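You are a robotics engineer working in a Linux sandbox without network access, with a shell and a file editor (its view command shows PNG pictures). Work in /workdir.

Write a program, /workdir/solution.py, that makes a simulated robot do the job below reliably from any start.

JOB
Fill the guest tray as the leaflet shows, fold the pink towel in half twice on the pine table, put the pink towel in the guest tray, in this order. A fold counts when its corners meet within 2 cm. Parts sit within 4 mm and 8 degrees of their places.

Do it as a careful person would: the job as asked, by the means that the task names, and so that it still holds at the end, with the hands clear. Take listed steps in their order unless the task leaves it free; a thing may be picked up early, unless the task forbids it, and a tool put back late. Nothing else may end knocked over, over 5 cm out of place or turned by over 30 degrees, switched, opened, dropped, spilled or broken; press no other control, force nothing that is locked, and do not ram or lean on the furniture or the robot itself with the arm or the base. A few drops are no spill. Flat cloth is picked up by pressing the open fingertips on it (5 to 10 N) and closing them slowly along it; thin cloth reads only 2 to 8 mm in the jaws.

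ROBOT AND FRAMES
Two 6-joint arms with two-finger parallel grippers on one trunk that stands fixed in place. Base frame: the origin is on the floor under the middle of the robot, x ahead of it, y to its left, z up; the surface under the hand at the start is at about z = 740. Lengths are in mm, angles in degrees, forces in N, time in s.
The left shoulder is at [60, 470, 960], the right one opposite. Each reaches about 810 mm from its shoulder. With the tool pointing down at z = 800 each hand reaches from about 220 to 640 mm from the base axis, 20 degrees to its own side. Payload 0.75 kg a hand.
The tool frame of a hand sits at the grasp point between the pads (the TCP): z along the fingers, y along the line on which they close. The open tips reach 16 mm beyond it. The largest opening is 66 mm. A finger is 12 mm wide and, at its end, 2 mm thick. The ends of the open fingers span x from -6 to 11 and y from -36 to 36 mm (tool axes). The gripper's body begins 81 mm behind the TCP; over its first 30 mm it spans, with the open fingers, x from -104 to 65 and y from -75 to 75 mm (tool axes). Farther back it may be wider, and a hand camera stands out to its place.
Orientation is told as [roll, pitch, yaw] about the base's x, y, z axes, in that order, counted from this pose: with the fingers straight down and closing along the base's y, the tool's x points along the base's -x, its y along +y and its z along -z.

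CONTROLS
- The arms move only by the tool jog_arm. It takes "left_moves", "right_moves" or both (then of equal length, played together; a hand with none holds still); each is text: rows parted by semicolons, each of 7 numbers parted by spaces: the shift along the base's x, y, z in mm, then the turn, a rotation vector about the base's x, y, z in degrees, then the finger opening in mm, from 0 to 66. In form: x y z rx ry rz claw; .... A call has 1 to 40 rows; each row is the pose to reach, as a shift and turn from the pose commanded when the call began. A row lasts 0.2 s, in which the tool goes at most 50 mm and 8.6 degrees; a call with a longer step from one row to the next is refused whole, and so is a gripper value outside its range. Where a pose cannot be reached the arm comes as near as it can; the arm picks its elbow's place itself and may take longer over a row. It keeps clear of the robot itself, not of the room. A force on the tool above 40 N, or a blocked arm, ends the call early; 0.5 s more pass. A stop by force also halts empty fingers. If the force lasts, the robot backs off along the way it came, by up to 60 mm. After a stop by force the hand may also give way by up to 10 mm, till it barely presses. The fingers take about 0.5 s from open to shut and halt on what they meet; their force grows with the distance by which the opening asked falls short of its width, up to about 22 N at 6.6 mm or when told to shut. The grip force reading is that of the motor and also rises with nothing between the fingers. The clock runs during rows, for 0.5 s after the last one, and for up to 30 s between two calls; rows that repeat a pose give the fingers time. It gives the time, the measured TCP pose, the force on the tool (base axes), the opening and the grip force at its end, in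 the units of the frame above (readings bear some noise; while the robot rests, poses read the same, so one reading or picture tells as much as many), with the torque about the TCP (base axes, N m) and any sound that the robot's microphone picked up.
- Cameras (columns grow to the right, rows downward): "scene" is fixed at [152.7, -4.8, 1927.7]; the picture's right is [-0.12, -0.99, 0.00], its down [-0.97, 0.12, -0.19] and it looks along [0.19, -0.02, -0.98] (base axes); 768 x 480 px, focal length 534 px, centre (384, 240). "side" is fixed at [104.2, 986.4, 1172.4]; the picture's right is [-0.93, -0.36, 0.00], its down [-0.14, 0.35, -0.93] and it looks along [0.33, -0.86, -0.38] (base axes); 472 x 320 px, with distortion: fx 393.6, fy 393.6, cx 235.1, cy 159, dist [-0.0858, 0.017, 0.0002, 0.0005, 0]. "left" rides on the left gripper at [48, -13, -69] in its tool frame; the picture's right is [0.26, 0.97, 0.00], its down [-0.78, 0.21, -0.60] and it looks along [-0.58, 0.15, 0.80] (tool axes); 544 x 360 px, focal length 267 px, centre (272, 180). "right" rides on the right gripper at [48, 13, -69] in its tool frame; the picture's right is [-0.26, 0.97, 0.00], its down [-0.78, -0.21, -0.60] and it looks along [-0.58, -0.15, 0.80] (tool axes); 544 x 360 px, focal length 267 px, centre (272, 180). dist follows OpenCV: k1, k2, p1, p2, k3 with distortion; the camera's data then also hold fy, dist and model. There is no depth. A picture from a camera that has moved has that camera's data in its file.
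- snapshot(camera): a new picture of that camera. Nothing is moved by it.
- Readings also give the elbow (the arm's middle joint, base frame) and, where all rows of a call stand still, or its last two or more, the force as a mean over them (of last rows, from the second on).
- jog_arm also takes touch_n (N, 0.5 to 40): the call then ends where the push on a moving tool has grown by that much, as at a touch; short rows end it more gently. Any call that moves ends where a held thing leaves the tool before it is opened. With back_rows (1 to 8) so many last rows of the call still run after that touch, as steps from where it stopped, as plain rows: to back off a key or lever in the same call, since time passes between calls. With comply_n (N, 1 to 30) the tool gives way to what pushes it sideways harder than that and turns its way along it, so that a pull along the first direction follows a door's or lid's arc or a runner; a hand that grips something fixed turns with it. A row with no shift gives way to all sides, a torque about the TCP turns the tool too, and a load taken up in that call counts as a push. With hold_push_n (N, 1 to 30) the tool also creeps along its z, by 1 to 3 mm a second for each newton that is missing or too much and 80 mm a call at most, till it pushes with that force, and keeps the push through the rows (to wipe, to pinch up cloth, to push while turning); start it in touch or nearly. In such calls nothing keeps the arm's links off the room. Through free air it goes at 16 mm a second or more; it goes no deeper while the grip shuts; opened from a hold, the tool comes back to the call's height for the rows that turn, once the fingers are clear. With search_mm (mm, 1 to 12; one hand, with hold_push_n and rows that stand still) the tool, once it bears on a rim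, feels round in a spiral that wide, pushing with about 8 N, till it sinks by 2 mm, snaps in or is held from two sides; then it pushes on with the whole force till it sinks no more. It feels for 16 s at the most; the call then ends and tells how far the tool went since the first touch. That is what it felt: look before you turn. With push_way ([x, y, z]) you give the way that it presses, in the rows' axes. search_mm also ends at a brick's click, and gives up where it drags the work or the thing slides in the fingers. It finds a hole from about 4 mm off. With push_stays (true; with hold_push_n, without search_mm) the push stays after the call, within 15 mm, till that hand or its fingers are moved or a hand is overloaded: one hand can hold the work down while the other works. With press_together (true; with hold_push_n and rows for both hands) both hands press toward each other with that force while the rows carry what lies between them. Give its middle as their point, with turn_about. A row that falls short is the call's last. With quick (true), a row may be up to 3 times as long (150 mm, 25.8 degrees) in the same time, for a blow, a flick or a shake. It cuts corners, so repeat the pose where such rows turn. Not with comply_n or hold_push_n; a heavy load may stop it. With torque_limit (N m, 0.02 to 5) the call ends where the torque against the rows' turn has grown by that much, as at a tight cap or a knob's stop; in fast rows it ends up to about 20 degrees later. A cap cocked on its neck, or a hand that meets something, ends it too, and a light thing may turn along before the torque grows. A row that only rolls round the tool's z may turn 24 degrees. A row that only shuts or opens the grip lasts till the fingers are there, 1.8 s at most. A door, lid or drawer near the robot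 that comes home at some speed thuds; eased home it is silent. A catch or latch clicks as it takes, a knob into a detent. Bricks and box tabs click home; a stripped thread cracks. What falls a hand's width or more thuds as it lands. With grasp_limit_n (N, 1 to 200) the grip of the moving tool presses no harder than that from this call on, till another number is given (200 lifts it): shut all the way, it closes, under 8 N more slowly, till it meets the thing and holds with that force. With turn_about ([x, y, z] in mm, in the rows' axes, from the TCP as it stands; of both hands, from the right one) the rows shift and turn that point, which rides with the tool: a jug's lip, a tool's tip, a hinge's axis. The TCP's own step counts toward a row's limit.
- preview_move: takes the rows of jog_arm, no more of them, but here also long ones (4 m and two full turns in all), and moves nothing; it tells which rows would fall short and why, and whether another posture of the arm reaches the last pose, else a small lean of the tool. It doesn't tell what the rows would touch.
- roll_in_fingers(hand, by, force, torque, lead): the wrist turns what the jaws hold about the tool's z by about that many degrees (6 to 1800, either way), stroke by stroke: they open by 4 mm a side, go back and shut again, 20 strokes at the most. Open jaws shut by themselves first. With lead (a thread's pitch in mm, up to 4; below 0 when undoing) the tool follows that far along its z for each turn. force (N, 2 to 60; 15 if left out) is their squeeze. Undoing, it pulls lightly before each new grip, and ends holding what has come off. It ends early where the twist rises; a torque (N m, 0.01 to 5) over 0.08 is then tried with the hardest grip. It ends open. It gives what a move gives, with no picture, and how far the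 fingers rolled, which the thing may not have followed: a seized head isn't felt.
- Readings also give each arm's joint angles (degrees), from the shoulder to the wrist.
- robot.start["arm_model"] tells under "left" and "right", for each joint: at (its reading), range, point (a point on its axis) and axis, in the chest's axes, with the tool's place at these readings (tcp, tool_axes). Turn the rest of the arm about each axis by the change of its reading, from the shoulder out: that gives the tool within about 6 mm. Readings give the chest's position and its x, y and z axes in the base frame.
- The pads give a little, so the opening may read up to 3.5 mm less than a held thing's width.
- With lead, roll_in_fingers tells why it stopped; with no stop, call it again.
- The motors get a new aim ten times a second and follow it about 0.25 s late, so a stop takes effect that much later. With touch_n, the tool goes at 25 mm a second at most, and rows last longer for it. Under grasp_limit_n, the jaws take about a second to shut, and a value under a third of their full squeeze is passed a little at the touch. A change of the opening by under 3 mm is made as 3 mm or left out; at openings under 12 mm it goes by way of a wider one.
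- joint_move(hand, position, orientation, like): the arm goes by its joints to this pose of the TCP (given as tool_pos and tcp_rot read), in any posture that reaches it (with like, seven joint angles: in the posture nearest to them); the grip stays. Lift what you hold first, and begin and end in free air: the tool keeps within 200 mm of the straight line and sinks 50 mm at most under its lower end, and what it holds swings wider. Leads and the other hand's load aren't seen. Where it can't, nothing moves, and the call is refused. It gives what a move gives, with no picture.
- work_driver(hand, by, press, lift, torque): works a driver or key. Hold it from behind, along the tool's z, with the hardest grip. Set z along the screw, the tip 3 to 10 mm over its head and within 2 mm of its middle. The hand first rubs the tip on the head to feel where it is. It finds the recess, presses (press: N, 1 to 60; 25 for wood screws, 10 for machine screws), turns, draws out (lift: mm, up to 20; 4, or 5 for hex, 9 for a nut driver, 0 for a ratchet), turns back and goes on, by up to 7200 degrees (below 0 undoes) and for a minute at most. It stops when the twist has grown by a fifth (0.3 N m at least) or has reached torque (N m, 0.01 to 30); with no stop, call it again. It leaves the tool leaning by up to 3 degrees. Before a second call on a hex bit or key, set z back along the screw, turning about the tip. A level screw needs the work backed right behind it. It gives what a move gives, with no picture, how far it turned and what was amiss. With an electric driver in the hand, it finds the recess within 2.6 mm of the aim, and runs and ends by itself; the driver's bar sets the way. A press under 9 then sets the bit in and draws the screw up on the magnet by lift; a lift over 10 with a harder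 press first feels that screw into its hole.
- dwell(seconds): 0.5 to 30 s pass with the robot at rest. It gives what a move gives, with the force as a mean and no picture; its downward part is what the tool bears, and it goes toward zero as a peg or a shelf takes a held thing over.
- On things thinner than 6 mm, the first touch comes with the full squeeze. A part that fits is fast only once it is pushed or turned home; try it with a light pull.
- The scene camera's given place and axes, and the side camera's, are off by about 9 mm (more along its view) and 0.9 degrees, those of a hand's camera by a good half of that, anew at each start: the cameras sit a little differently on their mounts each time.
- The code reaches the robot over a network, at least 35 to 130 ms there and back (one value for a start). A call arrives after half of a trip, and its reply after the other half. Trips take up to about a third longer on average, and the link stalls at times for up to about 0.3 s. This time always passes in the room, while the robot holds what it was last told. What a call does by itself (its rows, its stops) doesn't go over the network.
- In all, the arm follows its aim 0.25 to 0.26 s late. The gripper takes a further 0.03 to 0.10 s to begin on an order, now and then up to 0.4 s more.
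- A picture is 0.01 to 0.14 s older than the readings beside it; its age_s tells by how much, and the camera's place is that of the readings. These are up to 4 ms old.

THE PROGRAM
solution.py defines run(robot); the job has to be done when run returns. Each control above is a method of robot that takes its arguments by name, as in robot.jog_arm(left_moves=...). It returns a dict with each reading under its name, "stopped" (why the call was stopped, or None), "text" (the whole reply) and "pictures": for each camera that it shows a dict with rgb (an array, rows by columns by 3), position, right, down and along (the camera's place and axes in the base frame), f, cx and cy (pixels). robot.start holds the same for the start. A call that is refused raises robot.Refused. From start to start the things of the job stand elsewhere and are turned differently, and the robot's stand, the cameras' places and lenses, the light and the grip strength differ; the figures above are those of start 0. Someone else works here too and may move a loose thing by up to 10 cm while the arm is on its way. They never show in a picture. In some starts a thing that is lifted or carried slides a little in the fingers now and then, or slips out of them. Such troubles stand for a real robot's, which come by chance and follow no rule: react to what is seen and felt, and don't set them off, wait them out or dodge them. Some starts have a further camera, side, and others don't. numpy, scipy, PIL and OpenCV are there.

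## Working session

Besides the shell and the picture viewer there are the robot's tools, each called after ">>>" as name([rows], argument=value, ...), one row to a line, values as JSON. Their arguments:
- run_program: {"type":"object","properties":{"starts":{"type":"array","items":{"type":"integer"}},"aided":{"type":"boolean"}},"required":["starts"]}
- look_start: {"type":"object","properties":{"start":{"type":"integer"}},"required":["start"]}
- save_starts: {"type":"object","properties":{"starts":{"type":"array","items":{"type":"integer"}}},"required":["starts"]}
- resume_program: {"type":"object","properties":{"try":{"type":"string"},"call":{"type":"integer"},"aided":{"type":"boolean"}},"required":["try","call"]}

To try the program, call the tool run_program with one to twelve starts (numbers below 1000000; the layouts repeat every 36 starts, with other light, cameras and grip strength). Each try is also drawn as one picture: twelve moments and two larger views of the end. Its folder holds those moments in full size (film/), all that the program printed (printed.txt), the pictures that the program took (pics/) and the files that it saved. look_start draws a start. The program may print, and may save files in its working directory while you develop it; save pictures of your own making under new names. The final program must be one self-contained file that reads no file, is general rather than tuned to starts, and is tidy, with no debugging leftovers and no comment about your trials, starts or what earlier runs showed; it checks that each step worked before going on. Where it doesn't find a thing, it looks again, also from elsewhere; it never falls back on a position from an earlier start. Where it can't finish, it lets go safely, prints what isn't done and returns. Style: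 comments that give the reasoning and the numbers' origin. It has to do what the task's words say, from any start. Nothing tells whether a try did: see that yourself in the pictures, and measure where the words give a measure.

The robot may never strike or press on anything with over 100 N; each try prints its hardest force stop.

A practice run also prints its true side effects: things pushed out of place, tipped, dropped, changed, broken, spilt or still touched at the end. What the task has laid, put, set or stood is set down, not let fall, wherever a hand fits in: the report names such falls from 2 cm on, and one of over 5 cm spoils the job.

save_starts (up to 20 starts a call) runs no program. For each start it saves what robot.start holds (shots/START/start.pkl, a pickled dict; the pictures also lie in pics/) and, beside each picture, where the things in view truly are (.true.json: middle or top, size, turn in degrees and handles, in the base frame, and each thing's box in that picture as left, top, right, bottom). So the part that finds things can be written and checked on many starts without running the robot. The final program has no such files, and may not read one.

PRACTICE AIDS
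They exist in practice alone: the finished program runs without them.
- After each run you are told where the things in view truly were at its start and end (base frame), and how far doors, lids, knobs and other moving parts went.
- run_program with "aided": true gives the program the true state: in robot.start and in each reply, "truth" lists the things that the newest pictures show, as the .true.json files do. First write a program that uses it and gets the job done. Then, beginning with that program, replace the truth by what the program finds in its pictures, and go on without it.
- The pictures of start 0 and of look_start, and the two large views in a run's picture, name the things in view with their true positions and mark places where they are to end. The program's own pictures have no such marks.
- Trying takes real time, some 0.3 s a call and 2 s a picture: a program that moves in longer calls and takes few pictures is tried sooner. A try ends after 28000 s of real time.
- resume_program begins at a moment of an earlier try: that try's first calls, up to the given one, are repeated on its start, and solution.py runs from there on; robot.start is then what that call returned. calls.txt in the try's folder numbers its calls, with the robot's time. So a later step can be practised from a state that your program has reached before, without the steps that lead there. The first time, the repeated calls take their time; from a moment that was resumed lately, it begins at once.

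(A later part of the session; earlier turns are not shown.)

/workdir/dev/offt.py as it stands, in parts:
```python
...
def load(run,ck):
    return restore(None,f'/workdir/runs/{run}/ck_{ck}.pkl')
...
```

```bash
cd /workdir; cat src/10_motion.py; cat src/60_cloth.py
```

```text
import contextlib
import copy
import itertools

import cv2
import numpy as np
from scipy import ndimage, optimize
from scipy.spatial import ConvexHull
from scipy.spatial.transform import Rotation

TABLE_Z = 740.0
UP = np.array([0.0, 0.0, 1.0])


class Failed(Exception):
    """A step that did not work out; the message says which."""


# --------------------------------------------------------------------------
# Geometry and kinematics
# --------------------------------------------------------------------------

DOWN = np.diag([-1.0, 1.0, -1.0])    # tool axes at roll = pitch = yaw = 0
# Link sizes, read off robot.start["arm_model"].
UPPER_ARM = np.array([60.0, 0.0, 300.0])
FOREARM = 300.0
WRIST_TO_TCP = 199.7
TIP = 16.0                           # the fingertips reach this far past the TCP
OPEN = 66.0


def unit(v):
    v = np.asarray(v, float)
    return v / (np.linalg.norm(v, axis=-1, keepdims=True) + 1e-12)


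def norm(v):
    return float(np.linalg.norm(v))


def wrap(angle, period=360.0):
    return (angle + period / 2) % period - period / 2


def heading(v):
    return float(np.degrees(np.arctan2(v[1], v[0])))


def toward(angle):
    a = np.radians(angle)
    return np.array([np.cos(a), np.sin(a), 0.0])


def at_height(p, z):
    return np.array([p[0], p[1], z], float)


def rot_z(angle):
    c, s = np.cos(np.radians(angle)), np.sin(np.radians(angle))
    return np.array([[c, -s, 0], [s, c, 0], [0, 0, 1]])


def rot_y(angle):
    c, s = np.cos(np.radians(angle)), np.sin(np.radians(angle))
    return np.array([[c, 0, s], [0, 1, 0], [-s, 0, c]])


def rot_vec(v):
    return cv2.Rodrigues(np.radians(np.asarray(v, float)))[0]


def turn_between(a, b):
    """Rotation vector in degrees, base axes, that takes axes a to axes b."""
    return Rotation.from_matrix(b @ a.T).as_rotvec(degrees=True)


def tool_axes(yaw, tilt=0.0, spin=0.0):
    """Fingers lean by tilt toward the heading yaw. Without spin they close
    level, across that heading, and the hand's camera looks along it."""
    return rot_z(yaw) @ rot_y(-tilt) @ rot_z(spin) @ DOWN


class Hand:
    """One arm: its kinematics, what has been learnt about its errors, and
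    its latest readings."""

    def __init__(self, name, start):
        self.name = name
        self.side = 1 if name == "left" else -1
        self.shoulder = (np.array(start["arm_model"][name]["point"][1])
                         + start["chest position"])
        self.zero = np.zeros(6)          # true joint angles minus read ones
        self.shift = np.zeros(3)         # the shoulder's true place minus the told one
        self.lag_bias = np.zeros((2, 6))
        self.forward = np.ones(6, int)   # the way that each joint last went
        self.extra = np.zeros(6)         # the lag that lag_band did not foresee, last time in free air
        self.opening = OPEN              # as commanded
        self.read(start)
        self.command = self.q            # the joint angles of the commanded pose
        self.in_step = False             # whether that is known exactly

    def read(self, reply):
        axes = Rotation.from_euler("xyz", reply[self.name + "_tcp_rot"], degrees=True).as_matrix() @ DOWN
        rough = np.delete(reply[self.name + "_joint angles"], 2)
        # The tool's pose is told more finely than the joints, except with the arm straight.
        fine = self.joints(reply[self.name + "_tool_pos"] + self.shift, axes, rough)
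        self.q = fine if fine is not None and np.abs(fine - rough).max() < 1 else rough
        self.width = reply[self.name + "_width"]
        self.force = np.array(reply[self.name + "_contact_force"])

    def chain(self, q):
        """Elbow, wrist, TCP and tool axes at the joint angles q."""
        axes = rot_z(-self.side * q[0]) @ rot_y(q[1])
        elbow = self.shoulder + axes @ UPPER_ARM
        axes = axes @ rot_y(q[2])
        wrist = elbow + FOREARM * axes[:, 2]
        axes = axes @ rot_z(-self.side * q[3]) @ rot_y(q[4]) @ rot_z(-self.side * q[5])
        return elbow, wrist, wrist + WRIST_TO_TCP * axes[:, 2], axes

    def tool(self, q):
        return self.chain(q)[2:]

    def joints(self, p, axes, like=None):
        """Joint angles for a tool pose, elbow up, or None beyond the reach."""
        w = np.asarray(p) - WRIST_TO_TCP * axes[:, 2] - self.shoulder
        d, upper = norm(w), norm(UPPER_ARM)
        if not 60 < d < upper + FOREARM:
            return None
        aim = np.degrees(np.arctan2(norm(w[:2]), w[2]))
        lift = aim - np.degrees(np.arccos((upper ** 2 + d * d - FOREARM ** 2) / (2 * upper * d))
                                + np.arctan2(UPPER_ARM[0], UPPER_ARM[2]))
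        fore = aim + np.degrees(np.arccos((FOREARM ** 2 + d * d - upper ** 2) / (2 * FOREARM * d)))
        m = (rot_z(heading(w)) @ rot_y(fore)).T @ axes
        roll, pitch = heading(m[:, 2]), np.degrees(np.arccos(np.clip(m[2, 2], -1, 1)))
        spin = heading(((rot_z(roll) @ rot_y(pitch)).T @ m)[:, 0])
        s = -self.side
        q = np.array([s * heading(w), lift, fore - lift, s * roll, pitch, s * spin])
        if like is not None and abs(wrap(q[3] - like[3])) > 90:
            q[3:] = wrap(q[3] + 180), -q[4], wrap(q[5] + 180)    # the mirrored wrist
        return q

    def can_reach(self, p, axes):
        """Within the joint ranges of arm_model by a margin, and off the
        straight elbow and straight wrist, where small moves need large turns."""
        q = self.joints(p, axes)
        if q is None:
            return False
        q = q - self.zero
        return bool(-45 < q[1] < 66 and 42 < q[2] < 160 and abs(q[3]) < 100
                    and 10 < q[4] < 120 and abs(q[5]) < 168)

    def can_pass(self, p, axes):
        """Whether rows may lead through this pose. Near a straight wrist the arm would flip over."""
        q = self.joints(p, axes)
        return q is None or bool(q[2] < 165 and abs(q[3]) < 110 and q[4] > 9)

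    def leaned(self, p, axes):
        """These tool axes, leant away from the shoulder no more than it takes
        to bring p within reach. The wrist then comes up to 200 mm nearer."""
        outward = unit(np.asarray(p) - self.shoulder)
        pivot = unit(np.cross(axes[:, 2], outward))
        for angle in np.arange(0, np.degrees(np.arccos(np.clip(axes[:, 2] @ outward, -1, 1))) + 1):
            leant = rot_vec(angle * pivot) @ axes
            q = self.joints(p, leant)
            if q is not None and q[1] - self.zero[1] < 67.5 and q[2] > 39:
                return leant
        raise Failed("the %s hand cannot reach %s" % (self.name, np.round(p)))

    def pose(self):
        """Where the TCP truly is, and the tool's axes."""
        return self.tool(self.q + self.zero)

    @property
    def place(self):
        return self.pose()[0]

    @property
    def axes(self):
        return self.pose()[1]

    def bearing(self, p):
        return heading(np.asarray(p)[:2] - self.shoulder[:2])

    def between(self, a, b, t):
        """A fraction t of the way from pose a to pose b. The tool turns the
        way round that keeps the wrist off its stop, which lies straight back."""
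        first, last = (wrap(heading(axes[:, 1]) - 90 - self.bearing(p)) + self.bearing(p) for p, axes in (a[:2], b[:2]))
        rest = turn_between(rot_z(last - first) @ a[1], b[1])
        return a[0] + t * (b[0] - a[0]), rot_vec(t * rest) @ rot_z(t * (last - first)) @ a[1]

    def lag_band(self, q):
        """Command minus angle at which each joint slides backward (row 0) and
        forward (row 1). Measured by stepping the joints to and fro; the
        shoulder's share grows with the lever of the arm's weight."""
        elbow, wrist = self.chain(q)[:2]
        lever = norm((elbow - self.shoulder)[:2]) + norm((wrist - self.shoulder)[:2])
        return self.lag_bias + [[-0.17, -0.5 - 0.0033 * lever, -0.6, -0.17, -0.33, -0.12],
                                [0.17, 0.3 - 0.00103 * lever, 0.18, 0.17, 0.02, 0.2]]


def blend(a, b, t):
    """The pose a fraction t of the straight way from pose a to pose b."""
    return a[0] + t * (np.asarray(b[0]) - a[0]), rot_vec(t * turn_between(a[1], b[1])) @ a[1]


def rows_needed(a, b, step, turn=7.0):
    return max(1, int(np.ceil(max(norm(np.asarray(b[0]) - a[0]) / step, norm(turn_between(a[1], b[1])) / turn))))


class Rig:
    """Moves the hands through true poses and takes pictures."""

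    def __init__(self, robot):
        self.robot = robot
        self.left, self.right = Hand("left", robot.start), Hand("right", robot.start)
        self.hands = (self.left, self.right)
        self.stopped, self.short = None, False

    def order(self, control, **arguments):
        try:
            reply = control(**arguments)
        except self.robot.Refused as refusal:
            raise Failed(str(refusal)) from None
        for hand in self.hands:
            hand.read(reply)
        self.stopped = reply["stopped"]
        self.short = "hand out of reach" in reply["text"]    # which ends the call for both hands
        self.time = reply["time"]

    def jump(self, hand, p, axes):
        """Go by the joints to a pose in free air. Unlike the rows, this order
        is absolute, so afterwards the commanded pose is known exactly."""
        command = hand.joints(p, hand.leaned(p, axes)) - hand.zero
        p, axes = hand.tool(command)
        angles = Rotation.from_matrix(axes @ DOWN).as_euler("xyz", degrees=True)
        self.order(self.robot.joint_move, hand=hand.name, position=(p - hand.shift).tolist(),
                   orientation=angles.tolist(), like=np.insert(command, 2, 0).tolist())
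        hand.command, hand.in_step, hand.extra = command, not self.stopped, np.zeros(6)

    def play(self, paths, free=True, **options):
        """Run each hand through its list of poses, one pose a row; a third
        entry in a pose sets the opening. Every joint is commanded ahead of
        its aim by the lag at which it begins to slide, since the dead band
        would otherwise cost up to 25 mm at the tool. `free` says that nothing
        is touched, so that the lag at the end can be learnt from."""
        commands, ends, each = {}, {}, np.arange(6)
        for hand, path in paths.items():
            q, last = hand.q, hand.place
            commands[hand] = [(*hand.tool(hand.command), hand.opening)]
            for pose in path:
                aim = hand.joints(pose[0], hand.leaned(pose[0], pose[1]), q + hand.zero) - hand.zero
                # Turning back costs more in accuracy than a quarter of a degree is worth.
                goes = np.abs(aim - q) > np.where((aim > q) == hand.forward, 0.1, 0.25)
                hand.forward, q = np.where(goes, aim > q, hand.forward), np.where(goes, aim, q)
                hand.extra, last = hand.extra * np.exp(-norm(pose[0] - last) / 200), pose[0]
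                command = aim + hand.lag_band(aim)[hand.forward, each] + hand.extra
                commands[hand].append((*hand.tool(command), pose[2] if len(pose) > 2 else commands[hand][-1][2]))
            ends[hand] = (command, np.abs(aim - hand.q) > 1)
        self.send(commands, options)
        for hand, (command, moved) in ends.items():
            hand.command = command
            if self.stopped:
                # The command was cut short and has been set to where the tool is.
                hand.command, hand.in_step = hand.q, False
            elif self.short or options.get("hold_push_n"):
                # The robot has changed the command, to keep clear of itself or to keep up the push.
                hand.command, hand.in_step = hand.q + hand.lag_band(hand.q)[hand.forward, each], False
            elif free:
                unforeseen = command - hand.q - hand.lag_band(hand.q)[hand.forward, each]
                if hand.in_step:
                    learnt = 0.2 * moved * np.clip(unforeseen, -0.6, 0.6)
                    hand.lag_bias[hand.forward, each] += learnt
                else:    # most likely the command was not what it was taken for
                    learnt = 0.7 * moved * unforeseen
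                    hand.command = command - learnt
                hand.extra = np.clip(unforeseen - learnt, -1.5, 1.5)

    def send(self, commands, options):
        """Send lists of commanded poses, each beginning with the present one."""
        fine = {hand: poses[:1] for hand, poses in commands.items()}
        stretch = 3 if options.get("quick") else 1
        for k in range(1, len(next(iter(commands.values())))):
            # A row may go 50 mm and 8.6 degrees at most.
            n = max(rows_needed(c[k - 1], c[k], 49 * stretch, 8.4 * stretch) for c in commands.values())
            for hand, c in commands.items():
                fine[hand] += [(*blend(c[k - 1], c[k], i / n), c[k][2]) for i in range(1, n + 1)]
        for first in range(0, len(next(iter(fine.values()))) - 1, 40):
            rows = {}
            for hand, poses in fine.items():
                p0, axes0, _ = poses[first]
                part = poses[first + 1:first + 41]
                rows[hand.name + "_moves"] = "; ".join(
                    " ".join("%.3f" % v for v in (*(p - p0), *turn_between(axes0, axes), opening))
                    for p, axes, opening in part)
                hand.opening = part[-1][2]
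            self.order(self.robot.jog_arm, **rows, **options)
            if self.stopped:
                return

    def move(self, goals, step=35.0, free=True, **options):
        """Move in straight lines through each hand's list of poses, the hands
        in step, by about `step` mm a row, easing into the last pose."""
        paths = {hand: [] for hand in goals}
        last = {hand: hand.pose() for hand in goals}
        legs = len(next(iter(goals.values())))
        for k in range(legs):
            n = max(rows_needed(last[hand], poses[k], step) for hand, poses in goals.items())
            parts = np.arange(1, n + 1) / n
            if k == legs - 1 and max(norm(poses[k][0] - last[hand][0]) for hand, poses in goals.items()) > 12 * n:
                parts = np.insert(parts, n - 1, 1 - 0.3 / n)
            for hand, poses in goals.items():
                paths[hand] += [blend(last[hand], poses[k], t) + tuple(poses[k][2:]) for t in parts]
                last[hand] = poses[k]
        self.play(paths, free, **options)

    def expect(self, goals):
        """Make sure that the last move ran to its end and got there."""
        if self.stopped:
            raise Failed(self.stopped)
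        for hand, pose in goals.items():
            if norm(hand.place - pose[0]) > 25:
                raise Failed("the %s hand fell short of its aim" % hand.name)

    def approach(self, hand, pose):
        """Come down onto a pose from 16 mm above and a little aside, so that
        the shoulder's joints and the elbow all arrive in a definite direction."""
        wrist = pose[0] - WRIST_TO_TCP * pose[1][:, 2] - hand.shoulder
        aside = rot_z(heading(wrist)) @ [4.5 if wrist[2] > 0 else -4.5, 4, 0]
        self.play({hand: [(pose[0] + height * UP + share * aside, pose[1])
                          for height, share in ((14, 1), (16, 1), (9, 0.5), (3, 0), (0, 0))]})

    def settle(self, hand, pose, within=1.0, tries=3):
        """Approach a pose again until the hand is no further off than `within`,
        or twice that in height; returns how far off it is. A joint that turns back
        for a small step misses by up to 5 mm, but the same approach repeats to 0.7 mm."""
        for left in range(tries, -1, -1):
            off = norm((hand.place - pose[0]) * [1, 1, 0.5])
            if off <= within or not left:
                return off
            self.approach(hand, pose)

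    def grip(self, openings, rows=1, relax=False, **options):
        """Change the openings evenly over some rows. The arms keep their push or,
        to relax, give it up. The gripper leaves out steps of under 3 mm."""
        commands, ends = {}, {}
        for hand, opening in openings.items():
            ends[hand] = hand.q + hand.lag_band(hand.q).mean(0) if relax else hand.command
            first = np.clip(hand.width if opening > hand.opening else hand.opening, 0, OPEN)
            commands[hand] = [(*hand.tool(hand.command), hand.opening)] + [(*hand.tool(ends[hand]), hand.opening)] * relax
            commands[hand] += [(*hand.tool(ends[hand]), w) for w in np.linspace(first, opening, rows + 1)[1:]]
        self.send(commands, options)
        for hand, command in ends.items():
            hand.command, hand.in_step = (hand.q, False) if self.stopped else (command, hand.in_step)


# --------------------------------------------------------------------------
# The towel in pictures
# --------------------------------------------------------------------------

LENGTH, WIDTH, LAYER = 432.0, 272.0, 6.0     # of the towel, measured lying flat
DIAGONAL = np.hypot(LENGTH, WIDTH)
AHEAD, LEFT = np.eye(3)[:2]


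def level(v):
    return unit(np.asarray(v) * [1, 1, 0])


class Corner:
    """A corner of cloth that lies so thick, and the ways that its two edges run."""

    def __init__(self, place, edges, thickness):
        self.place, self.edges, self.thickness = place, np.array(edges), thickness

    @property
    def inward(self):
        return unit(self.edges.sum(0))

    def beside(self, edge, distance):
        """The point so far along one of its edges, and the way into the cloth there."""
        along, other = self.edges[edge], self.edges[1 - edge]
        return self.place + distance * along, unit(other - along * (along @ other))

    def edge_offsets(self, view, points, outward, reach):
        """How far outside each point the pink ends, and whether that is clear to see."""
        line = np.arange(-reach - 6, reach + 6.1, 0.5)
        # An edge shows its foot to an eye outside it, and else its top.
        height = 1 if (view.pose()[0] - self.place) @ outward > 0 else self.thickness
        uv = view.project(points[:, None] + line[:, None] * outward + height * UP)
        pink = sample(view.likeness("pink"), uv)
        # The thin shadow along an edge is as dark as the robot, but not as wide.
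        thin = 5 if view.hand else 2
        robot = grown(~grown(~grown(view.likeness("robot"), 1), thin), thin)
        bare = (1 - pink) * (sample(np.float32(robot), uv) < 0.5)
        pink, bare = (ndimage.uniform_filter1d(v * view.within(uv, 0), 10) for v in (pink, bare))
        fall = pink[:, :-10] * bare[:, 10:]
        weight = np.maximum(fall - 0.7 * fall.max(1, keepdims=True), 1e-9)
        return weight @ line[5:-5] / weight.sum(1), fall.max(1) > 0.4

    def fit(self, view, reach, lengths=(90, 90)):
        """Fit a line to so much of each edge, and move to where they cross. A curled
        tip is thus taken as if it lay flat. Returns how many edges were found."""
        lines, count = [], 0
        for edge, other, length in zip(self.edges, self.edges[::-1], lengths):
            outward = unit(edge * (edge @ other) - other)
            along = np.arange(10, length + 1, 2.0)
            offsets, found = self.edge_offsets(view, self.place + along[:, None] * edge, outward, reach)
            terms, line = np.stack([np.ones(len(along)), along], 1), np.zeros(2)
            if found.sum() >= 8:
                line[0] = np.median(offsets[found])
                for noise in (6, 4, 2, 1.5, 1.5):
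                    weights = found / (1 + ((offsets - terms @ line) / noise) ** 2)
                    # A short piece tells little of the slope, so that is drawn toward the old one.
                    line = np.linalg.solve(terms.T @ (weights[:, None] * terms) + np.diag([0, 400]), terms.T @ (weights * offsets))
                good = (found & (np.abs(offsets - terms @ line) < 2.5)).sum() >= max(8, 0.6 * found.sum())
                line, count = line * good, count + good
            lines.append((self.place + line[0] * outward, unit(edge + line[1] * outward)))
        (a, u), (b, v) = lines
        self.place, self.edges = a + u * np.cross(b - a, v)[2] / np.cross(u, v)[2], np.array([u, v])
        return count


class Shape:
    """The towel's outline in a picture of the scene camera, as points on the table."""

    def __init__(self, view):
        self.view = view
        pink = np.uint8(cv2.resize(view.likeness("pink"), None, fx=3, fy=3) > 0.5)
        pink = cv2.morphologyEx(pink, cv2.MORPH_OPEN, np.ones((7, 7)))
        outlines = [view.hit((contour[:, 0] - 1) / 3, TABLE_Z + LAYER / 2) * [1, 1, 0] + TABLE_Z * UP
                    for contour in cv2.findContours(pink, cv2.RETR_EXTERNAL, cv2.CHAIN_APPROX_NONE)[0]]
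        areas = [cv2.contourArea(np.float32(points[:, :2])) * (150 < points[:, 0].mean() < 950) for points in outlines]
        if max(areas, default=0) < 4000:
            raise Failed("the towel is not to be seen")
        self.outline, self.area = outlines[np.argmax(areas)], max(areas)

    def tip(self, way):
        """The outline's farthest point in a direction, and the way into the cloth from there."""
        reach = self.outline @ way
        k = reach.argmax()
        points = np.roll(self.outline, -k, axis=0)
        beyond = np.nonzero(np.linalg.norm(points - points[0], axis=1) > 45)[0]
        chord = level(points[beyond[0]] - points[beyond[-1]])
        inward = np.cross(UP, chord)
        inward *= -np.sign(inward @ way)
        near = np.vstack([points[:beyond[0]], points[beyond[-1]:]])
        depth = near @ inward
        return near[depth < depth.min() + 3].mean(0), inward

    def seam(self, start, way):
        """How plainly the edge of one layer on another runs on from here, about that way."""
        shade, plainest = np.log(self.view.planes[1]), 0.0
        for turn in range(-20, 21, 2):
            line = start + 1.5 * LAYER * UP + np.arange(16, 86, 2)[:, None, None] * (rot_z(turn) @ way)
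            profile = np.median(sample(shade, self.view.project(line + np.arange(-12, 13)[:, None] * (rot_z(turn + 90) @ way))), axis=0)
            plainest = max(plainest, np.abs(profile[4:-4] - (profile[:-8] + profile[8:]) / 2).max())
        return plainest

    def uppermost(self, apexes):
        """Of two overlapping triangles, the upper one's edge runs on from the notch
        between their apexes. Returns the keys of those that may be on top."""
        ends = np.array(list(apexes.values()))
        i, j = sorted(np.linalg.norm(self.outline - end, axis=1).argmin() for end in ends)
        arc = self.outline[i:j + 1] if j - i < len(self.outline) / 2 else np.vstack([self.outline[j:], self.outline[:i]])
        depths = np.abs(np.cross(arc - ends[0], unit(ends[1] - ends[0]))[:, 2])
        if not 100 < norm(ends[1] - ends[0]) < 300 or depths.max() < 10:
            return list(apexes)
        notch = arc[depths.argmax()]
        log('  seams',[round(1000*self.seam(notch, unit(notch - a))) for a in apexes.values()])
        return [max(apexes, key=lambda key: self.seam(notch, unit(notch - apexes[key])))]

    def has(self, corner, reach=30):
        """Fit a corner that is known to within `reach`, and tell whether the cloth fills it."""
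        corner.fit(self.view, reach)
        fitted = corner.fit(self.view, 12) == 2 and abs(corner.edges[0] @ corner.edges[1]) < 0.4
        # Blur and curl round a corner off by up to 10 mm; a dog-ear takes more.
        corner.gap = np.linalg.norm(self.outline - corner.place, axis=1).min()
        return fitted and np.linalg.norm(self.outline - corner.place, axis=1).min() < 13

    def corners(self, thickness):
        """The corners of the rectangle round it, each fitted to its own edges: near right,
        far right, far left and near left. One that the cloth does not fill is None."""
        box = cv2.boxPoints(cv2.minAreaRect(np.float32(self.outline[:, :2])))
        box = np.array([at_height(p, TABLE_Z) for p in sorted(box, key=lambda p: heading(p - box.mean(0)))])
        corners = [Corner(box[k], [unit(box[j] - box[k]) for j in (k - 1, (k + 1) % 4)], thickness) for k in range(4)]
        return [corner if self.has(corner) else None for corner in corners]
```

```bash
cd /workdir; cat dev/hooks.py dev/show.py dev/main.py dev/exp18.py dev/exp23.py dev/sc.py; cat dev/st.py dev/fs.py
```

```text
# ---- dev hooks
import pickle, time, traceback, os
np.set_printoptions(linewidth=200,suppress=True,precision=1)
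_log=open(os.environ.get('LOGFILE','log.txt'),'w')
def log(*a): print(*a,file=_log,flush=True)
def truth(r,name='pink towel'):
    for t in r.get('truth',[]):
        if t['name']==name and 'top' not in t: return t
class _Rec(list):
    f=None
    def append(s,e):
        if 'LOGFILE' not in os.environ:
            s.f=s.f or open('log.pkl','wb'); pickle.dump(e,s.f); s.f.flush()
        list.append(s,None)
REC=_Rec(); TRUTH={}; CALLS=[]
class Recorder:
    def __init__(s,robot): s.r=robot; s.start=robot.start; s.Refused=robot.Refused; CALLS.append(('start',{},robot.start))
    def __getattr__(s,n):
        def f(**k):
            r=getattr(s.r,n)(**k); CALLS.append((n,k,{a:b for a,b in r.items() if a!='pictures'}))
            for t in r.get('truth') or []:
                if 'top' not in t: TRUTH[t['name']]=t
            if r.get('stopped'): log('STOP',r['stopped'])
            return r
        return f
def _rec_look(self,name):
    r=self.rig.robot.snapshot(camera=name); h=self.cameras[name].holder
    REC.append(dict(cam=name,pic=r['pictures'][name],q=h and h.q.copy(),width=h and h.width,truth=r.get('truth'),time=getattr(self.rig,'time',0)))
    log('LOOK',len(REC)-1,name,'t=%.1f'%getattr(self.rig,'time',0),'call',len(CALLS)-1)
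    return self.take_in(name,r['pictures'][name])
World.look=_rec_look
def err(t):
    T=TRUTH.get(t.name)
    if T is None or t.local is None: return ''
    p,A=t.pose(); c=p+A[:,2]*t.solid[:,2].max()/2
    return 'err %s%s tilt %.1f/%s'%(c-T['centre'],' yaw %.1f'%wrap(t.yaw-T['yaw']-90,180) if 'soap' in t.name or 'tray' in t.name else '',np.degrees(np.arccos(min(1,A[2,2]))),T.get('tilt'))
_fit=World.fit; ONFIT=[]
def _log_fit(self,view,thing,*a,**k):
    self.last=None; ok=_fit(self,view,thing,*a,**k); L=self.last
    if L: log('   fit',thing.name,ok,'%d/%d/%d chi %.1f sd %.2f'%(L['good'].sum(),L['shown'].sum(),len(L['good']),L['chi'],L['misfit'][L['good']].std() if L['good'].any() else 9),err(thing) if ok else '')
    for f in ONFIT: f(self,view,thing,ok,L)
    return ok
World.fit=_log_fit
def guarded(main):
    def run(robot):
        try: main(Recorder(robot))
        except Failed as e: print('FAILED',e); log('FAILED',e)
        except Exception as e: log(traceback.format_exc()); print('CRASH',repr(e)[:200])
        finally:
            if 'LOGFILE' not in os.environ: pickle.dump(CALLS,open('calls.pkl','wb'))
    return run
# checkpoints for resume_program
class _P(pickle.Pickler):
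    def persistent_id(s,o):
        if isinstance(o,Recorder): return ('robot','')
        if isinstance(o,type) and globals().get(o.__name__) is o and o.__module__==Table.__module__: return ('class',o.__name__)
class _U(pickle.Unpickler):
    def persistent_load(s,p): return s.robot if p[0]=='robot' else globals()[p[1]]
BASE=[0]
def checkpoint(name,obj):
    n=BASE[0]+len(CALLS)-1; log('CHECKPOINT',name,'call',n,'t',obj.rig.time)
    if 'LOGFILE' not in os.environ:
        with open('ck_%s.pkl'%name,'wb') as f: _P(f).dump((n,obj))
def restore(robot,path):
    u=_U(open(path,'rb')); u.robot=robot; n,obj=u.load(); BASE[0]=n; return obj
def film(T,*cams):
    for c in cams:
        if c=='side' and not getattr(T,'side',True): continue
        try: r=T.rig.robot.snapshot(camera=c)
        except T.rig.robot.Refused: T.side=False; continue
        h=T.world.cameras[c].holder if c!='side' else None
        REC.append(dict(cam=c,pic=r['pictures'][c],q=h and h.q.copy(),width=h and h.width,truth=r.get('truth'),time=T.rig.time))
    t=TRUTH.get('pink towel'); L,R=T.rig.hands
    log('FILM',len(REC)-1,'t%.0f'%T.rig.time,t and (np.int32(t['own_corners']).tolist(),t['lies_open']),'L',L.place.round(),L.width,'R',R.place.round(),R.width)
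    return t and np.array(t['own_corners'])
def corners_(): return np.array(TRUTH['pink towel']['own_corners']) if 'pink towel' in TRUTH else None
def cerr(corner):
    c=corners_()
    if c is None: return ''
    d=corner.place-c; d=d[np.linalg.norm(d[:,:2],axis=1)<35]
    return 'err %s'%np.int32(d.round()).tolist()
def show(T,n):
    if 'pink towel' in TRUTH and not n.startswith(('STEP','strung','tri')): film(T,'scene')
    c=corners_(); t=''
    if c is not None:
        D=np.linalg.norm((c[:,None]-c)[...,:2],axis=2); o=np.argsort(c[:,2]+1e3*(c[:,1]>c[:,1].min()+120)); c=c[o]
        t='open %.2f '%TRUTH['pink towel']['lies_open']
        if D.max()<70: t+='stack %s %s max %.0f'%(np.int32(c[0]).tolist(),np.int32(c[1:]-c[0]).tolist(),D.max())
        elif np.sort(D,1)[:,1].max()<60: t+='pairs %s %s'%(np.int32(c[1]-c[0]).tolist(),np.int32(c[3]-c[2]).tolist())
        else: t+=str(np.int32(c).tolist())
    log(n,'t%.0f'%T.rig.time,t,[h.width for h in T.rig.hands])
LIMIT=1250
_step=Folder.step
def _lim(self,shape):
    if self.rig.time>LIMIT and self.folds==0 and shape.area<0.7*LENGTH*WIDTH: raise RuntimeError('time')
    _step(self,shape)
Folder.step=_lim
@guarded
def run(robot):
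    T=Table(robot); T.side='side' in robot.start['pictures']
    T.survey(); F=Filler(T); F.fill(); checkpoint('filled',T); log('FILLED',T.rig.time)
    Folder(T).work(); show(T,'DONE'); F.fill(); print('done',T.rig.time)
@guarded
def run(robot):
    F=restore(robot,'/workdir/runs/032_start29/ck_flat.pkl'); T=F.table; T.side=False; log('RESUMED 0'); F.folds=F.mishaps=0
    for F.rounds in range(4):
        shape=Shape(T.overview()); F.centre=shape.outline.mean(0)
        if F.folds==3 or F.rounds>F.folds: break
        Folder.spread=lambda f,s:None
        F.step(shape)
    show(T,'DONE')
@guarded
def run(robot):
    F=restore(robot,'/workdir/runs/047_start29/ck_packet.pkl'); T=F.table; T.side=False; log('RESUMED 0')
    for k in (dict(),dict(),dict(force=9)): cycle4(F,**k)
i_=lambda v:np.int32(np.round(v)).tolist()
ORDER=[]
def stack():
    c=corners_()
    if not ORDER: ORDER.extend(np.argsort(c[:,2]))
    c=c[ORDER]; return '%s %s'%(i_(c[0]-[0,0,740]),i_(c[1:]-c[0]))
def cycle(F,lean=50,W=66,depth=30,amp=10,adv=2.0,push=3,aside=55,laylean=15,lat=8):
    T,rig=F.table,F.rig; R=rig.right
    shape=Shape(T.overview()); c=shape.corners(24)[0]
    if c is None:
        p=corners_(); c=Corner(at_height([p[:,0].min()-3,p[:,1].min()-3],740),[LEFT,AHEAD],24)
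    log('TRIAL',dict(lean=lean,W=W,depth=depth,amp=amp,adv=adv,push=push),stack())
    edge,inward=c.beside(1,aside); side=np.cross(UP,inward)
    off=W/2*np.cos(np.radians(lean))
    axes,laying=F.plan(R,Stance(edge+off*inward,inward,(lean,lean-3,lean-6),opening=W),Stance(edge+depth*inward,inward,(laylean,),height=22))
    F.mishaps=1
    try: F.inspect({R:(c,tool_axes(heading(inward)+90*np.sign(heading(axes[:,1])-heading(inward)))if 0 else laying)})
    except Failed: pass
    edge,inward=c.beside(1,aside)
    ds=np.arange(-10,depth+.1,adv); k=np.arange(len(ds))[::-1]*lat
    sway=amp*2/np.pi*np.arcsin(np.sin(np.pi/2*k/max(amp,1e-3)))
    P=[(*over(edge+(d+off)*inward+s*side,axes,1,W),W) for d,s in zip(ds,sway)]
    T.travel({R:(*raised(P[0],45),W)},20); rig.approach(R,raised(P[0],3))
    rig.play({R:P[:1]*4+P},False,hold_push_n=push,push_way=[0,0,-1]); rig.expect({})
    t=tips(R)-off*inward-edge; film(T,'right'); a=stack()
    rig.grip({R:0},5); w=R.width; film(T,'right'); rig.jump(R,*raised(R.pose(),30))
    log('  in',i_([t@inward,t@side,(tips(R))[2]-770]),a,'w',w,R.width)
    start=tips(R); spot=at_height(edge+(depth+0)*inward,740)
    F.haul({R:[over(start+30*inward,laying,120),over(start+110*inward,laying,250),over(spot+205*inward,laying,255)]},20)
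    film(T,'right'); h=stack()
    F.haul({R:[over(spot+al*inward,laying,z) for al,z in ((200,205),(50,70),(0,35),(0,17))]},20); w=R.width
    rig.grip({R:R.width+18},2)
    rig.move({R:[(R.place-25*inward+22*UP,R.axes),(R.place-30*inward+80*UP,R.axes)]},10); film(T,'scene')
    log('  hang',h,'w',w,'->',stack())
def cycle2(F,pin=32,W=56,end=40,dz=20,force=5,laylean=15,brisk=True,h=20):
    T,rig=F.table,F.rig; H=rig.left
    shape=Shape(T.overview()); o=shape.outline; box=cv2.boxPoints(cv2.minAreaRect(np.float32(o[:,:2]))); box=np.array([at_height(p,740) for p in box]); box=box[np.argsort(box[:,1])]
    edge=box[2:].mean(0); inward=level(box[:2].mean(0)-edge); edge=edge+2*inward
    log('TRIAL',dict(pin=pin,W=W,end=end,dz=dz,laylean=laylean,brisk=brisk),stack(),'fold',i_(edge))
    l0=np.degrees(np.arcsin(dz/W))
    first,last,laying=F.plan(H,Stance(edge+5*inward,inward,(l0,),opening=W),Stance(edge+20*inward,inward,(end,),opening=30),Stance(edge+pin*inward,inward,(laylean,),height=22))
    stroke=[blend((edge,first),(edge,last),t)[1] for t in np.linspace(0,1,7)**1.5]
    F.pinch({H:(edge,inward,[(a,dz/abs(a[2,1])) for a in stroke])},pin,force); film(T,'left')
    start=tips(H); spot=at_height(start,740); w0=H.width
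    F.haul({H:[over(start+30*inward,laying,120),over(start+110*inward,laying,240),over(spot+190*inward,laying,245)]},20)
    rig.robot.dwell(seconds=1); film(T,'left'); hg=stack()
    if brisk:
        rig.play({H:[over(spot+al*inward,laying,z) for al,z in ((135,200),(80,150),(40,110),(15,80))]},False,quick=True)
        F.haul({H:[over(spot+al*inward,laying,z) for al,z in ((-10,45),(-15,h))]},20)
    else: F.haul({H:[over(spot+al*inward,laying,z) for al,z in ((185,215),(30,70),(-10,40),(-15,h))]},20)
    w=H.width; ld=stack()
    F.release({H:-inward}); film(T,'scene')
    log('  hang',hg,'w',w0,w,'\n  laid',ld,'->',stack())
def packet_corner(F,H,axes):
    T=F.table; shape=Shape(T.overview()); c=shape.corners(24)[0]
    if c is None:
        p=corners_(); c=Corner(at_height([p[:,0].min()-3,p[:,1].min()-3],740),[LEFT,AHEAD],24)
    F.mishaps=1
    try: F.inspect({H:(c,axes)})
    except Failed: pass
    return c
def cycle3(F,d=26,tilt=6,force=5,laytilt=20,h=6):
    T,rig=F.table,F.rig; H=rig.right
    c=packet_corner(F,H,tool_axes(50,15)); inward=c.inward; diag=unit(216*c.edges[0]+136*c.edges[1])
    log('TRIAL',dict(d=d,tilt=tilt,laytilt=laytilt,h=h),stack(),'corner',i_(c.place))
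    axes=tool_axes(heading(inward),tilt); spot=c.place+d*inward
    P=[(*over(spot,axes,1,w),w) for w in np.linspace(66,0,12)]
    T.travel({H:(*raised(P[0],45),66)},20); rig.approach(H,raised(P[0],3))
    rig.play({H:P[:1]*5+P+P[-1:]},False,hold_push_n=force,push_way=[0,0,-1]); rig.expect({})
    w=H.width; z=tips(H)-spot; rig.jump(H,*raised(H.pose(),30)); film(T,'right'); log('  closed',w,H.width,i_(z),stack())
    start=tips(H); laying=tool_axes(heading(inward),laytilt)
    F.haul({H:[over(start+20*diag,laying,120),over(start+60*diag,tool_axes(heading(inward),30),270)]},20)
    rig.robot.dwell(seconds=1); film(T,'right','scene'); hg=stack(); w=H.width
    R=rot_z(-heading(c.edges[0])+90); spot=np.array([345.,-10,740]); diag=R@diag; laying=R@laying
    F.haul({H:[over(spot+110*diag,R@tool_axes(heading(inward),35),270)]},20)
    rig.play({H:[over(spot+al*diag,laying,z) for al,z in ((70,190),(30,130),(0,90))]},False,quick=True)
    F.haul({H:[over(spot+al*diag,laying,z) for al,z in ((-20,45),(-25,h))]},20); film(T,'right'); ld=stack()
    rig.grip({H:60},6); film(T,'right'); rig.move({H:[raised(H.pose(),70)]},15); film(T,'scene')
    log('  hang',hg,'w',w,'\n  laid',ld,'->',stack())
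def inner_at(pin,inward,axes,z,w):
    """pose with the inner fingertip's face at pin, z over the table"""
    s=np.sign(axes[:,1]@inward)
    low=(finger_section(s,w,0)@axes[2]).min()
    p=pin-axes@(TIPS+[0,s*w/2,0]); return at_height(p,740+z-low),axes,w
def cycle4(F,pin=56,prof=((66,17.5,20),(56,21,20),(46,25,20),(38,22,19),(30,18,18),(22,15,17),(14,15,16),(7,15,15),(0,15,15)),force=6,aside=55,laylean=15,h=17,H=None,brisk=True):
    T,rig=F.table,F.rig; H=H or rig.right
    c=packet_corner(F,H,tool_axes(0,20)); edge,inward=c.beside(1,aside)
    log('TRIAL',dict(pin=pin,prof=prof,force=force,laylean=laylean,h=h),stack(),'corner',i_(c.place))
    leans=[p[1] for p in prof]
    ax=F.plan(H,*[Stance(edge+(pin-w/2)*inward,inward,(l,),opening=w) for w,l,z in prof],Stance(edge+pin*inward,inward,(laylean,),height=22)); laying=ax.pop()
    P=[inner_at(edge+pin*inward,inward,a,z,w) for a,(w,l,z) in zip(ax,prof)]
    T.travel({H:(*raised(P[0],45),66)},20); rig.approach(H,raised(P[0],3))
    rig.play({H:P[:1]*4+P+P[-1:]},False,hold_push_n=force,push_way=[0,0,-1]); rig.expect({})
    w=H.width; z=tips(H)-edge; rig.jump(H,*raised(H.pose(),30)); film(T,H.name); log('  closed',w,H.width,i_(z),stack())
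    start=tips(H); spot=at_height(edge+pin*inward,740); spot[1]=62
    F.haul({H:[over(start+30*inward,laying,120),over(start+100*inward,laying,220),over(spot+150*inward,laying,225)]},20)
    rig.robot.dwell(seconds=1); film(T,H.name); hg=stack(); w=H.width
    if brisk:
        rig.play({H:[over(spot+al*inward,laying,z) for al,z in ((105,180),(60,135),(30,100),(10,75))]},False,quick=True)
        F.haul({H:[over(spot+al*inward,laying,z) for al,z in ((-10,40),(-15,h))]},20)
    else: F.haul({H:[over(spot+al*inward,laying,z) for al,z in ((145,185),(20,65),(-10,40),(-15,h))]},20)
    ld=stack(); a=H.axes; p=tips(H)
    rig.play({H:[inner_at(p,inward,rot_vec((l-laylean)*np.cross(inward,UP))@a,z+h-15,w) for w,l,z in prof[::-1][2:]]},False); film(T,H.name)
    rig.move({H:[(H.place-35*inward+4*UP,H.axes),(H.place-45*inward+70*UP,H.axes)]},15,free=False); film(T,'scene')
    log('  hang',hg,'w',w,'\n  laid',ld,'->',stack())
# st.py RUN: corners through the stow, in the packet's frame (across outward, along inward), in layer order
import sys,re,glob,pickle,numpy as np
for d in sorted(glob.glob('/workdir/runs/%s_start*'%sys.argv[1]),key=lambda d:int(d.split('start')[1])):
    L=open(d+'/log.txt').read().split('\n'); C=pickle.load(open(d+'/calls.pkl','rb')); base=0
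    idx=[i for i,l in enumerate(L) if l.startswith('STEP folds 2')]
    if not idx: continue
    i=idx[-1]; call=[int(l.split()[-1]) for l in L[:i] if l.startswith('LOOK')][-1]
    tr=lambda r:next((np.array(t['own_corners']) for t in r.get('truth') or [] if t['name']=='pink towel'),None)
    c0=tr(C[call][2]); o=np.argsort(c0[:,2]); out=''
    f=lambda c,rot:''.join('(%d,%d,%d)'%((v[1],v[0],v[2]) if rot else (-v[0],v[1],v[2])) for v in c[o][1:]-c[o][0])
    film=[np.array(eval(re.search(r'\((\[\[.*?\]\])',l)[1])) for l in L[i:] if l.startswith('FILM') and '[[' in l]
    cl=[re.search(r'\[\((.*?)\)\]',l.replace('np.float64','')) [1] for l in L[i:] if l.startswith('  closed')]
    ck=[l for l in L[i:] if l.startswith('CHECKPOINT')][0].split()
    print(d.split('start')[1],ck[1],ck[3],f(c0,0),'| w',cl[0],'L1 moved',np.int32(film[0][o[0]]-c0[o[0]]).tolist(),f(film[0],0),'| end',f(film[-1],1))
# fs.py RUN: fold statistics per start
import sys,re,glob
for d in sorted(glob.glob('/workdir/runs/%s_start*'%sys.argv[1]),key=lambda d:int(d.split('start')[1])):
    out=''
    for l in open(d+'/log.txt'):
        if l.startswith('STEP folds 1'): m=re.search(r'pairs (.*?\]) (.*?\])',l); out+=' |1 '+((m[1]+m[2]).replace(' ','') if m else '?')
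        if l.startswith(('STEP folds 2','DONE','STEP folds 3')): m=re.search(r'stack .*?\] (.*\]\]) max (\d+)',l); out+=' |%s '%(l[11] if l[0]=='S' else 'E')+(m[1].replace(' ','')[1:-1].replace('],[','][')+' '+m[2] if m else '?')
    print(d.split('start')[1],out)
```

```bash
cd /workdir; python3 dev/st.py 052; python3 dev/fs.py 052; python3 - <<'E'
import pickle,glob
C=pickle.load(open('/workdir/runs/052_start1/calls.pkl','rb'))
for c in C[::-1]:
    t=[x for x in c[2].get('truth') or [] if x['name']=='pink towel']
    if t: print(t); break
E
ls runs/052_start1; cat runs/052_start1/printed.txt
```

```text
1 fold2_3 427 (3,2,5)(0,12,16)(-6,18,24) | w 11.9, 58, 17 L1 moved [15, 16, 15] (2,-2,15)(10,42,43)(-4,48,46) | end (7,1,17)(13,20,30)(8,29,39)
4 fold2_3 424 (10,3,5)(5,-2,17)(-5,15,26) | w 11.9, 61, 15 L1 moved [16, 17, 15] (18,2,22)(21,19,42)(7,53,45) | end (13,-1,8)(6,-6,19)(3,14,36)
8 fold2_4 484 (-3,6,6)(-12,14,33)(-5,1,34) | w 15.2, 58, 15 L1 moved [20, 11, 4] (15,2,17)(6,57,53)(18,24,50) | end (12,3,0)(-7,11,38)(0,-6,20)
10 fold2_4 547 (11,9,4)(11,1,11)(8,14,19) | w 16.8, 58, 11 L1 moved [9, 35, 15] (11,-11,4)(20,-3,23)(19,19,35) | end (29,4,3)(30,4,9)(33,15,14)
11 fold2_3 429 (8,4,4)(1,-6,14)(12,14,15) | w 9.1, 57, 15 L1 moved [18, 14, 15] (7,-1,1)(7,13,34)(23,48,38) | end (8,-3,5)(7,-11,12)(19,8,16)
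15 fold2_3 414 (11,4,4)(10,-1,17)(7,11,22) | w 13.2, 58, 9 L1 moved [10, 17, 19] (13,6,13)(9,6,19)(11,42,38) | end (12,21,4)(4,3,8)(4,18,26)
19 fold2_3 420 (9,7,2)(8,5,16)(3,20,18) | w 12.3, 58, 15 L1 moved [21, 27, 13] (16,-8,10)(14,-5,24)(16,43,37) | end (18,-11,3)(22,-9,11)(15,8,24)
22 fold2_3 408 (13,3,4)(8,-4,12)(7,11,21) | w 16.6, 58, 12 L1 moved [12, 16, 9] (19,6,26)(16,10,38)(16,42,45) | end (14,-2,5)(11,-6,16)(17,13,21)
28 fold2_3 449 (6,1,5)(1,-5,16)(-2,8,21) | w 14.6, 57, 10 L1 moved [13, 11, 3] (13,4,24)(7,7,42)(7,45,53) | end (21,13,4)(14,0,9)(17,16,26)
33 fold2_4 660 (6,7,2)(7,-3,8)(7,12,20) | w 14.5, 56, 9 L1 moved [15, 13, 0] (5,1,15)(22,15,49)(24,30,48) | end (10,0,9)(15,2,17)(25,21,27)
34 fold2_4 482 (11,5,5)(10,-5,11)(9,11,17) | w 17.6, 57, 10 L1 moved [7, 18, 10] (11,2,14)(15,15,47)(16,26,41) | end (2,-18,15)(-1,-21,22)(5,3,35)
1  |1 [0,3,6][-3,-25,6] |2 [-3,2,5][0,12,16][6,18,24] 19 |E [1,7,17][20,13,30][29,8,39] 30
4  |1 [-5,3,3][-4,-7,4] |2 [-10,3,5][-5,-2,17][5,15,26] 20 |E [-1,13,8][-6,6,19][14,3,36] 20
8  |1 [5,6,5][-8,-4,4] |2 [3,6,6][12,14,33][5,1,34] 18 |E [-3,-12,0][-9,-12,20][8,-19,38] 21
10  |1 [-9,10,5][-6,-8,12] |2 [-11,9,4][-11,1,11][-8,14,19] 16 |E [4,29,3][4,30,9][15,33,14] 36
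11  |1 [-6,4,6][3,-2,5] |2 [-8,4,4][-1,-6,14][-12,14,15] 23 |E [-3,8,5][-11,7,12][8,19,16] 22
15  |1 [-9,4,2][-6,-8,5] |2 [-11,4,4][-10,-1,17][-7,11,22] 13 |E [21,12,4][3,4,8][18,4,26] 24
19  |1 [-6,6,3][-1,-2,6] |2 [-9,7,2][-8,5,16][-3,20,18] 20 |E [-11,18,3][-9,22,11][8,15,24] 24
22  |1 [-10,2,2][-8,-8,2] |2 [-13,3,4][-8,-4,12][-7,11,21] 15 |E [-2,14,5][-6,11,16][13,17,21] 21
28  |1 [-1,2,6][2,-6,6] |2 [-6,1,5][-1,-5,16][2,8,21] 13 |E [13,21,4][0,14,9][16,17,26] 25
31 
33  |1 [-5,7,2][-5,-9,11] |2 [-6,7,2][-7,-3,8][-7,12,20] 15 |E [0,10,9][2,15,17][21,25,27] 33
34  |1 [-10,7,7][-3,-3,4] |2 [-11,5,5][-10,-5,11][-9,11,17] 16 |E [-18,2,15][-21,-1,22][3,5,35] 25
[{'name': 'pink towel', 'centre': [439.0, -322.0, 760.0], 'corners': [[543.0, -246.0, 777.0], [325.0, -275.0, 765.0], [324.0, -381.0, 756.0], [537.0, -388.0, 759.0]], 'top_z': 787.0, 'own_corners': [[344.0, -269.0, 778.0], [353.0, -274.0, 787.0], [324.0, -282.0, 748.0], [325.0, -275.0, 765.0]], 'lies_open': 0.25}]
calls.pkl
calls.txt
ck_filled.pkl
ck_flat_1.pkl
ck_fold1_2.pkl
ck_fold2_3.pkl
film
film.png
log.pkl
log.txt
pics
printed.txt
solution.py
done 667.5
```

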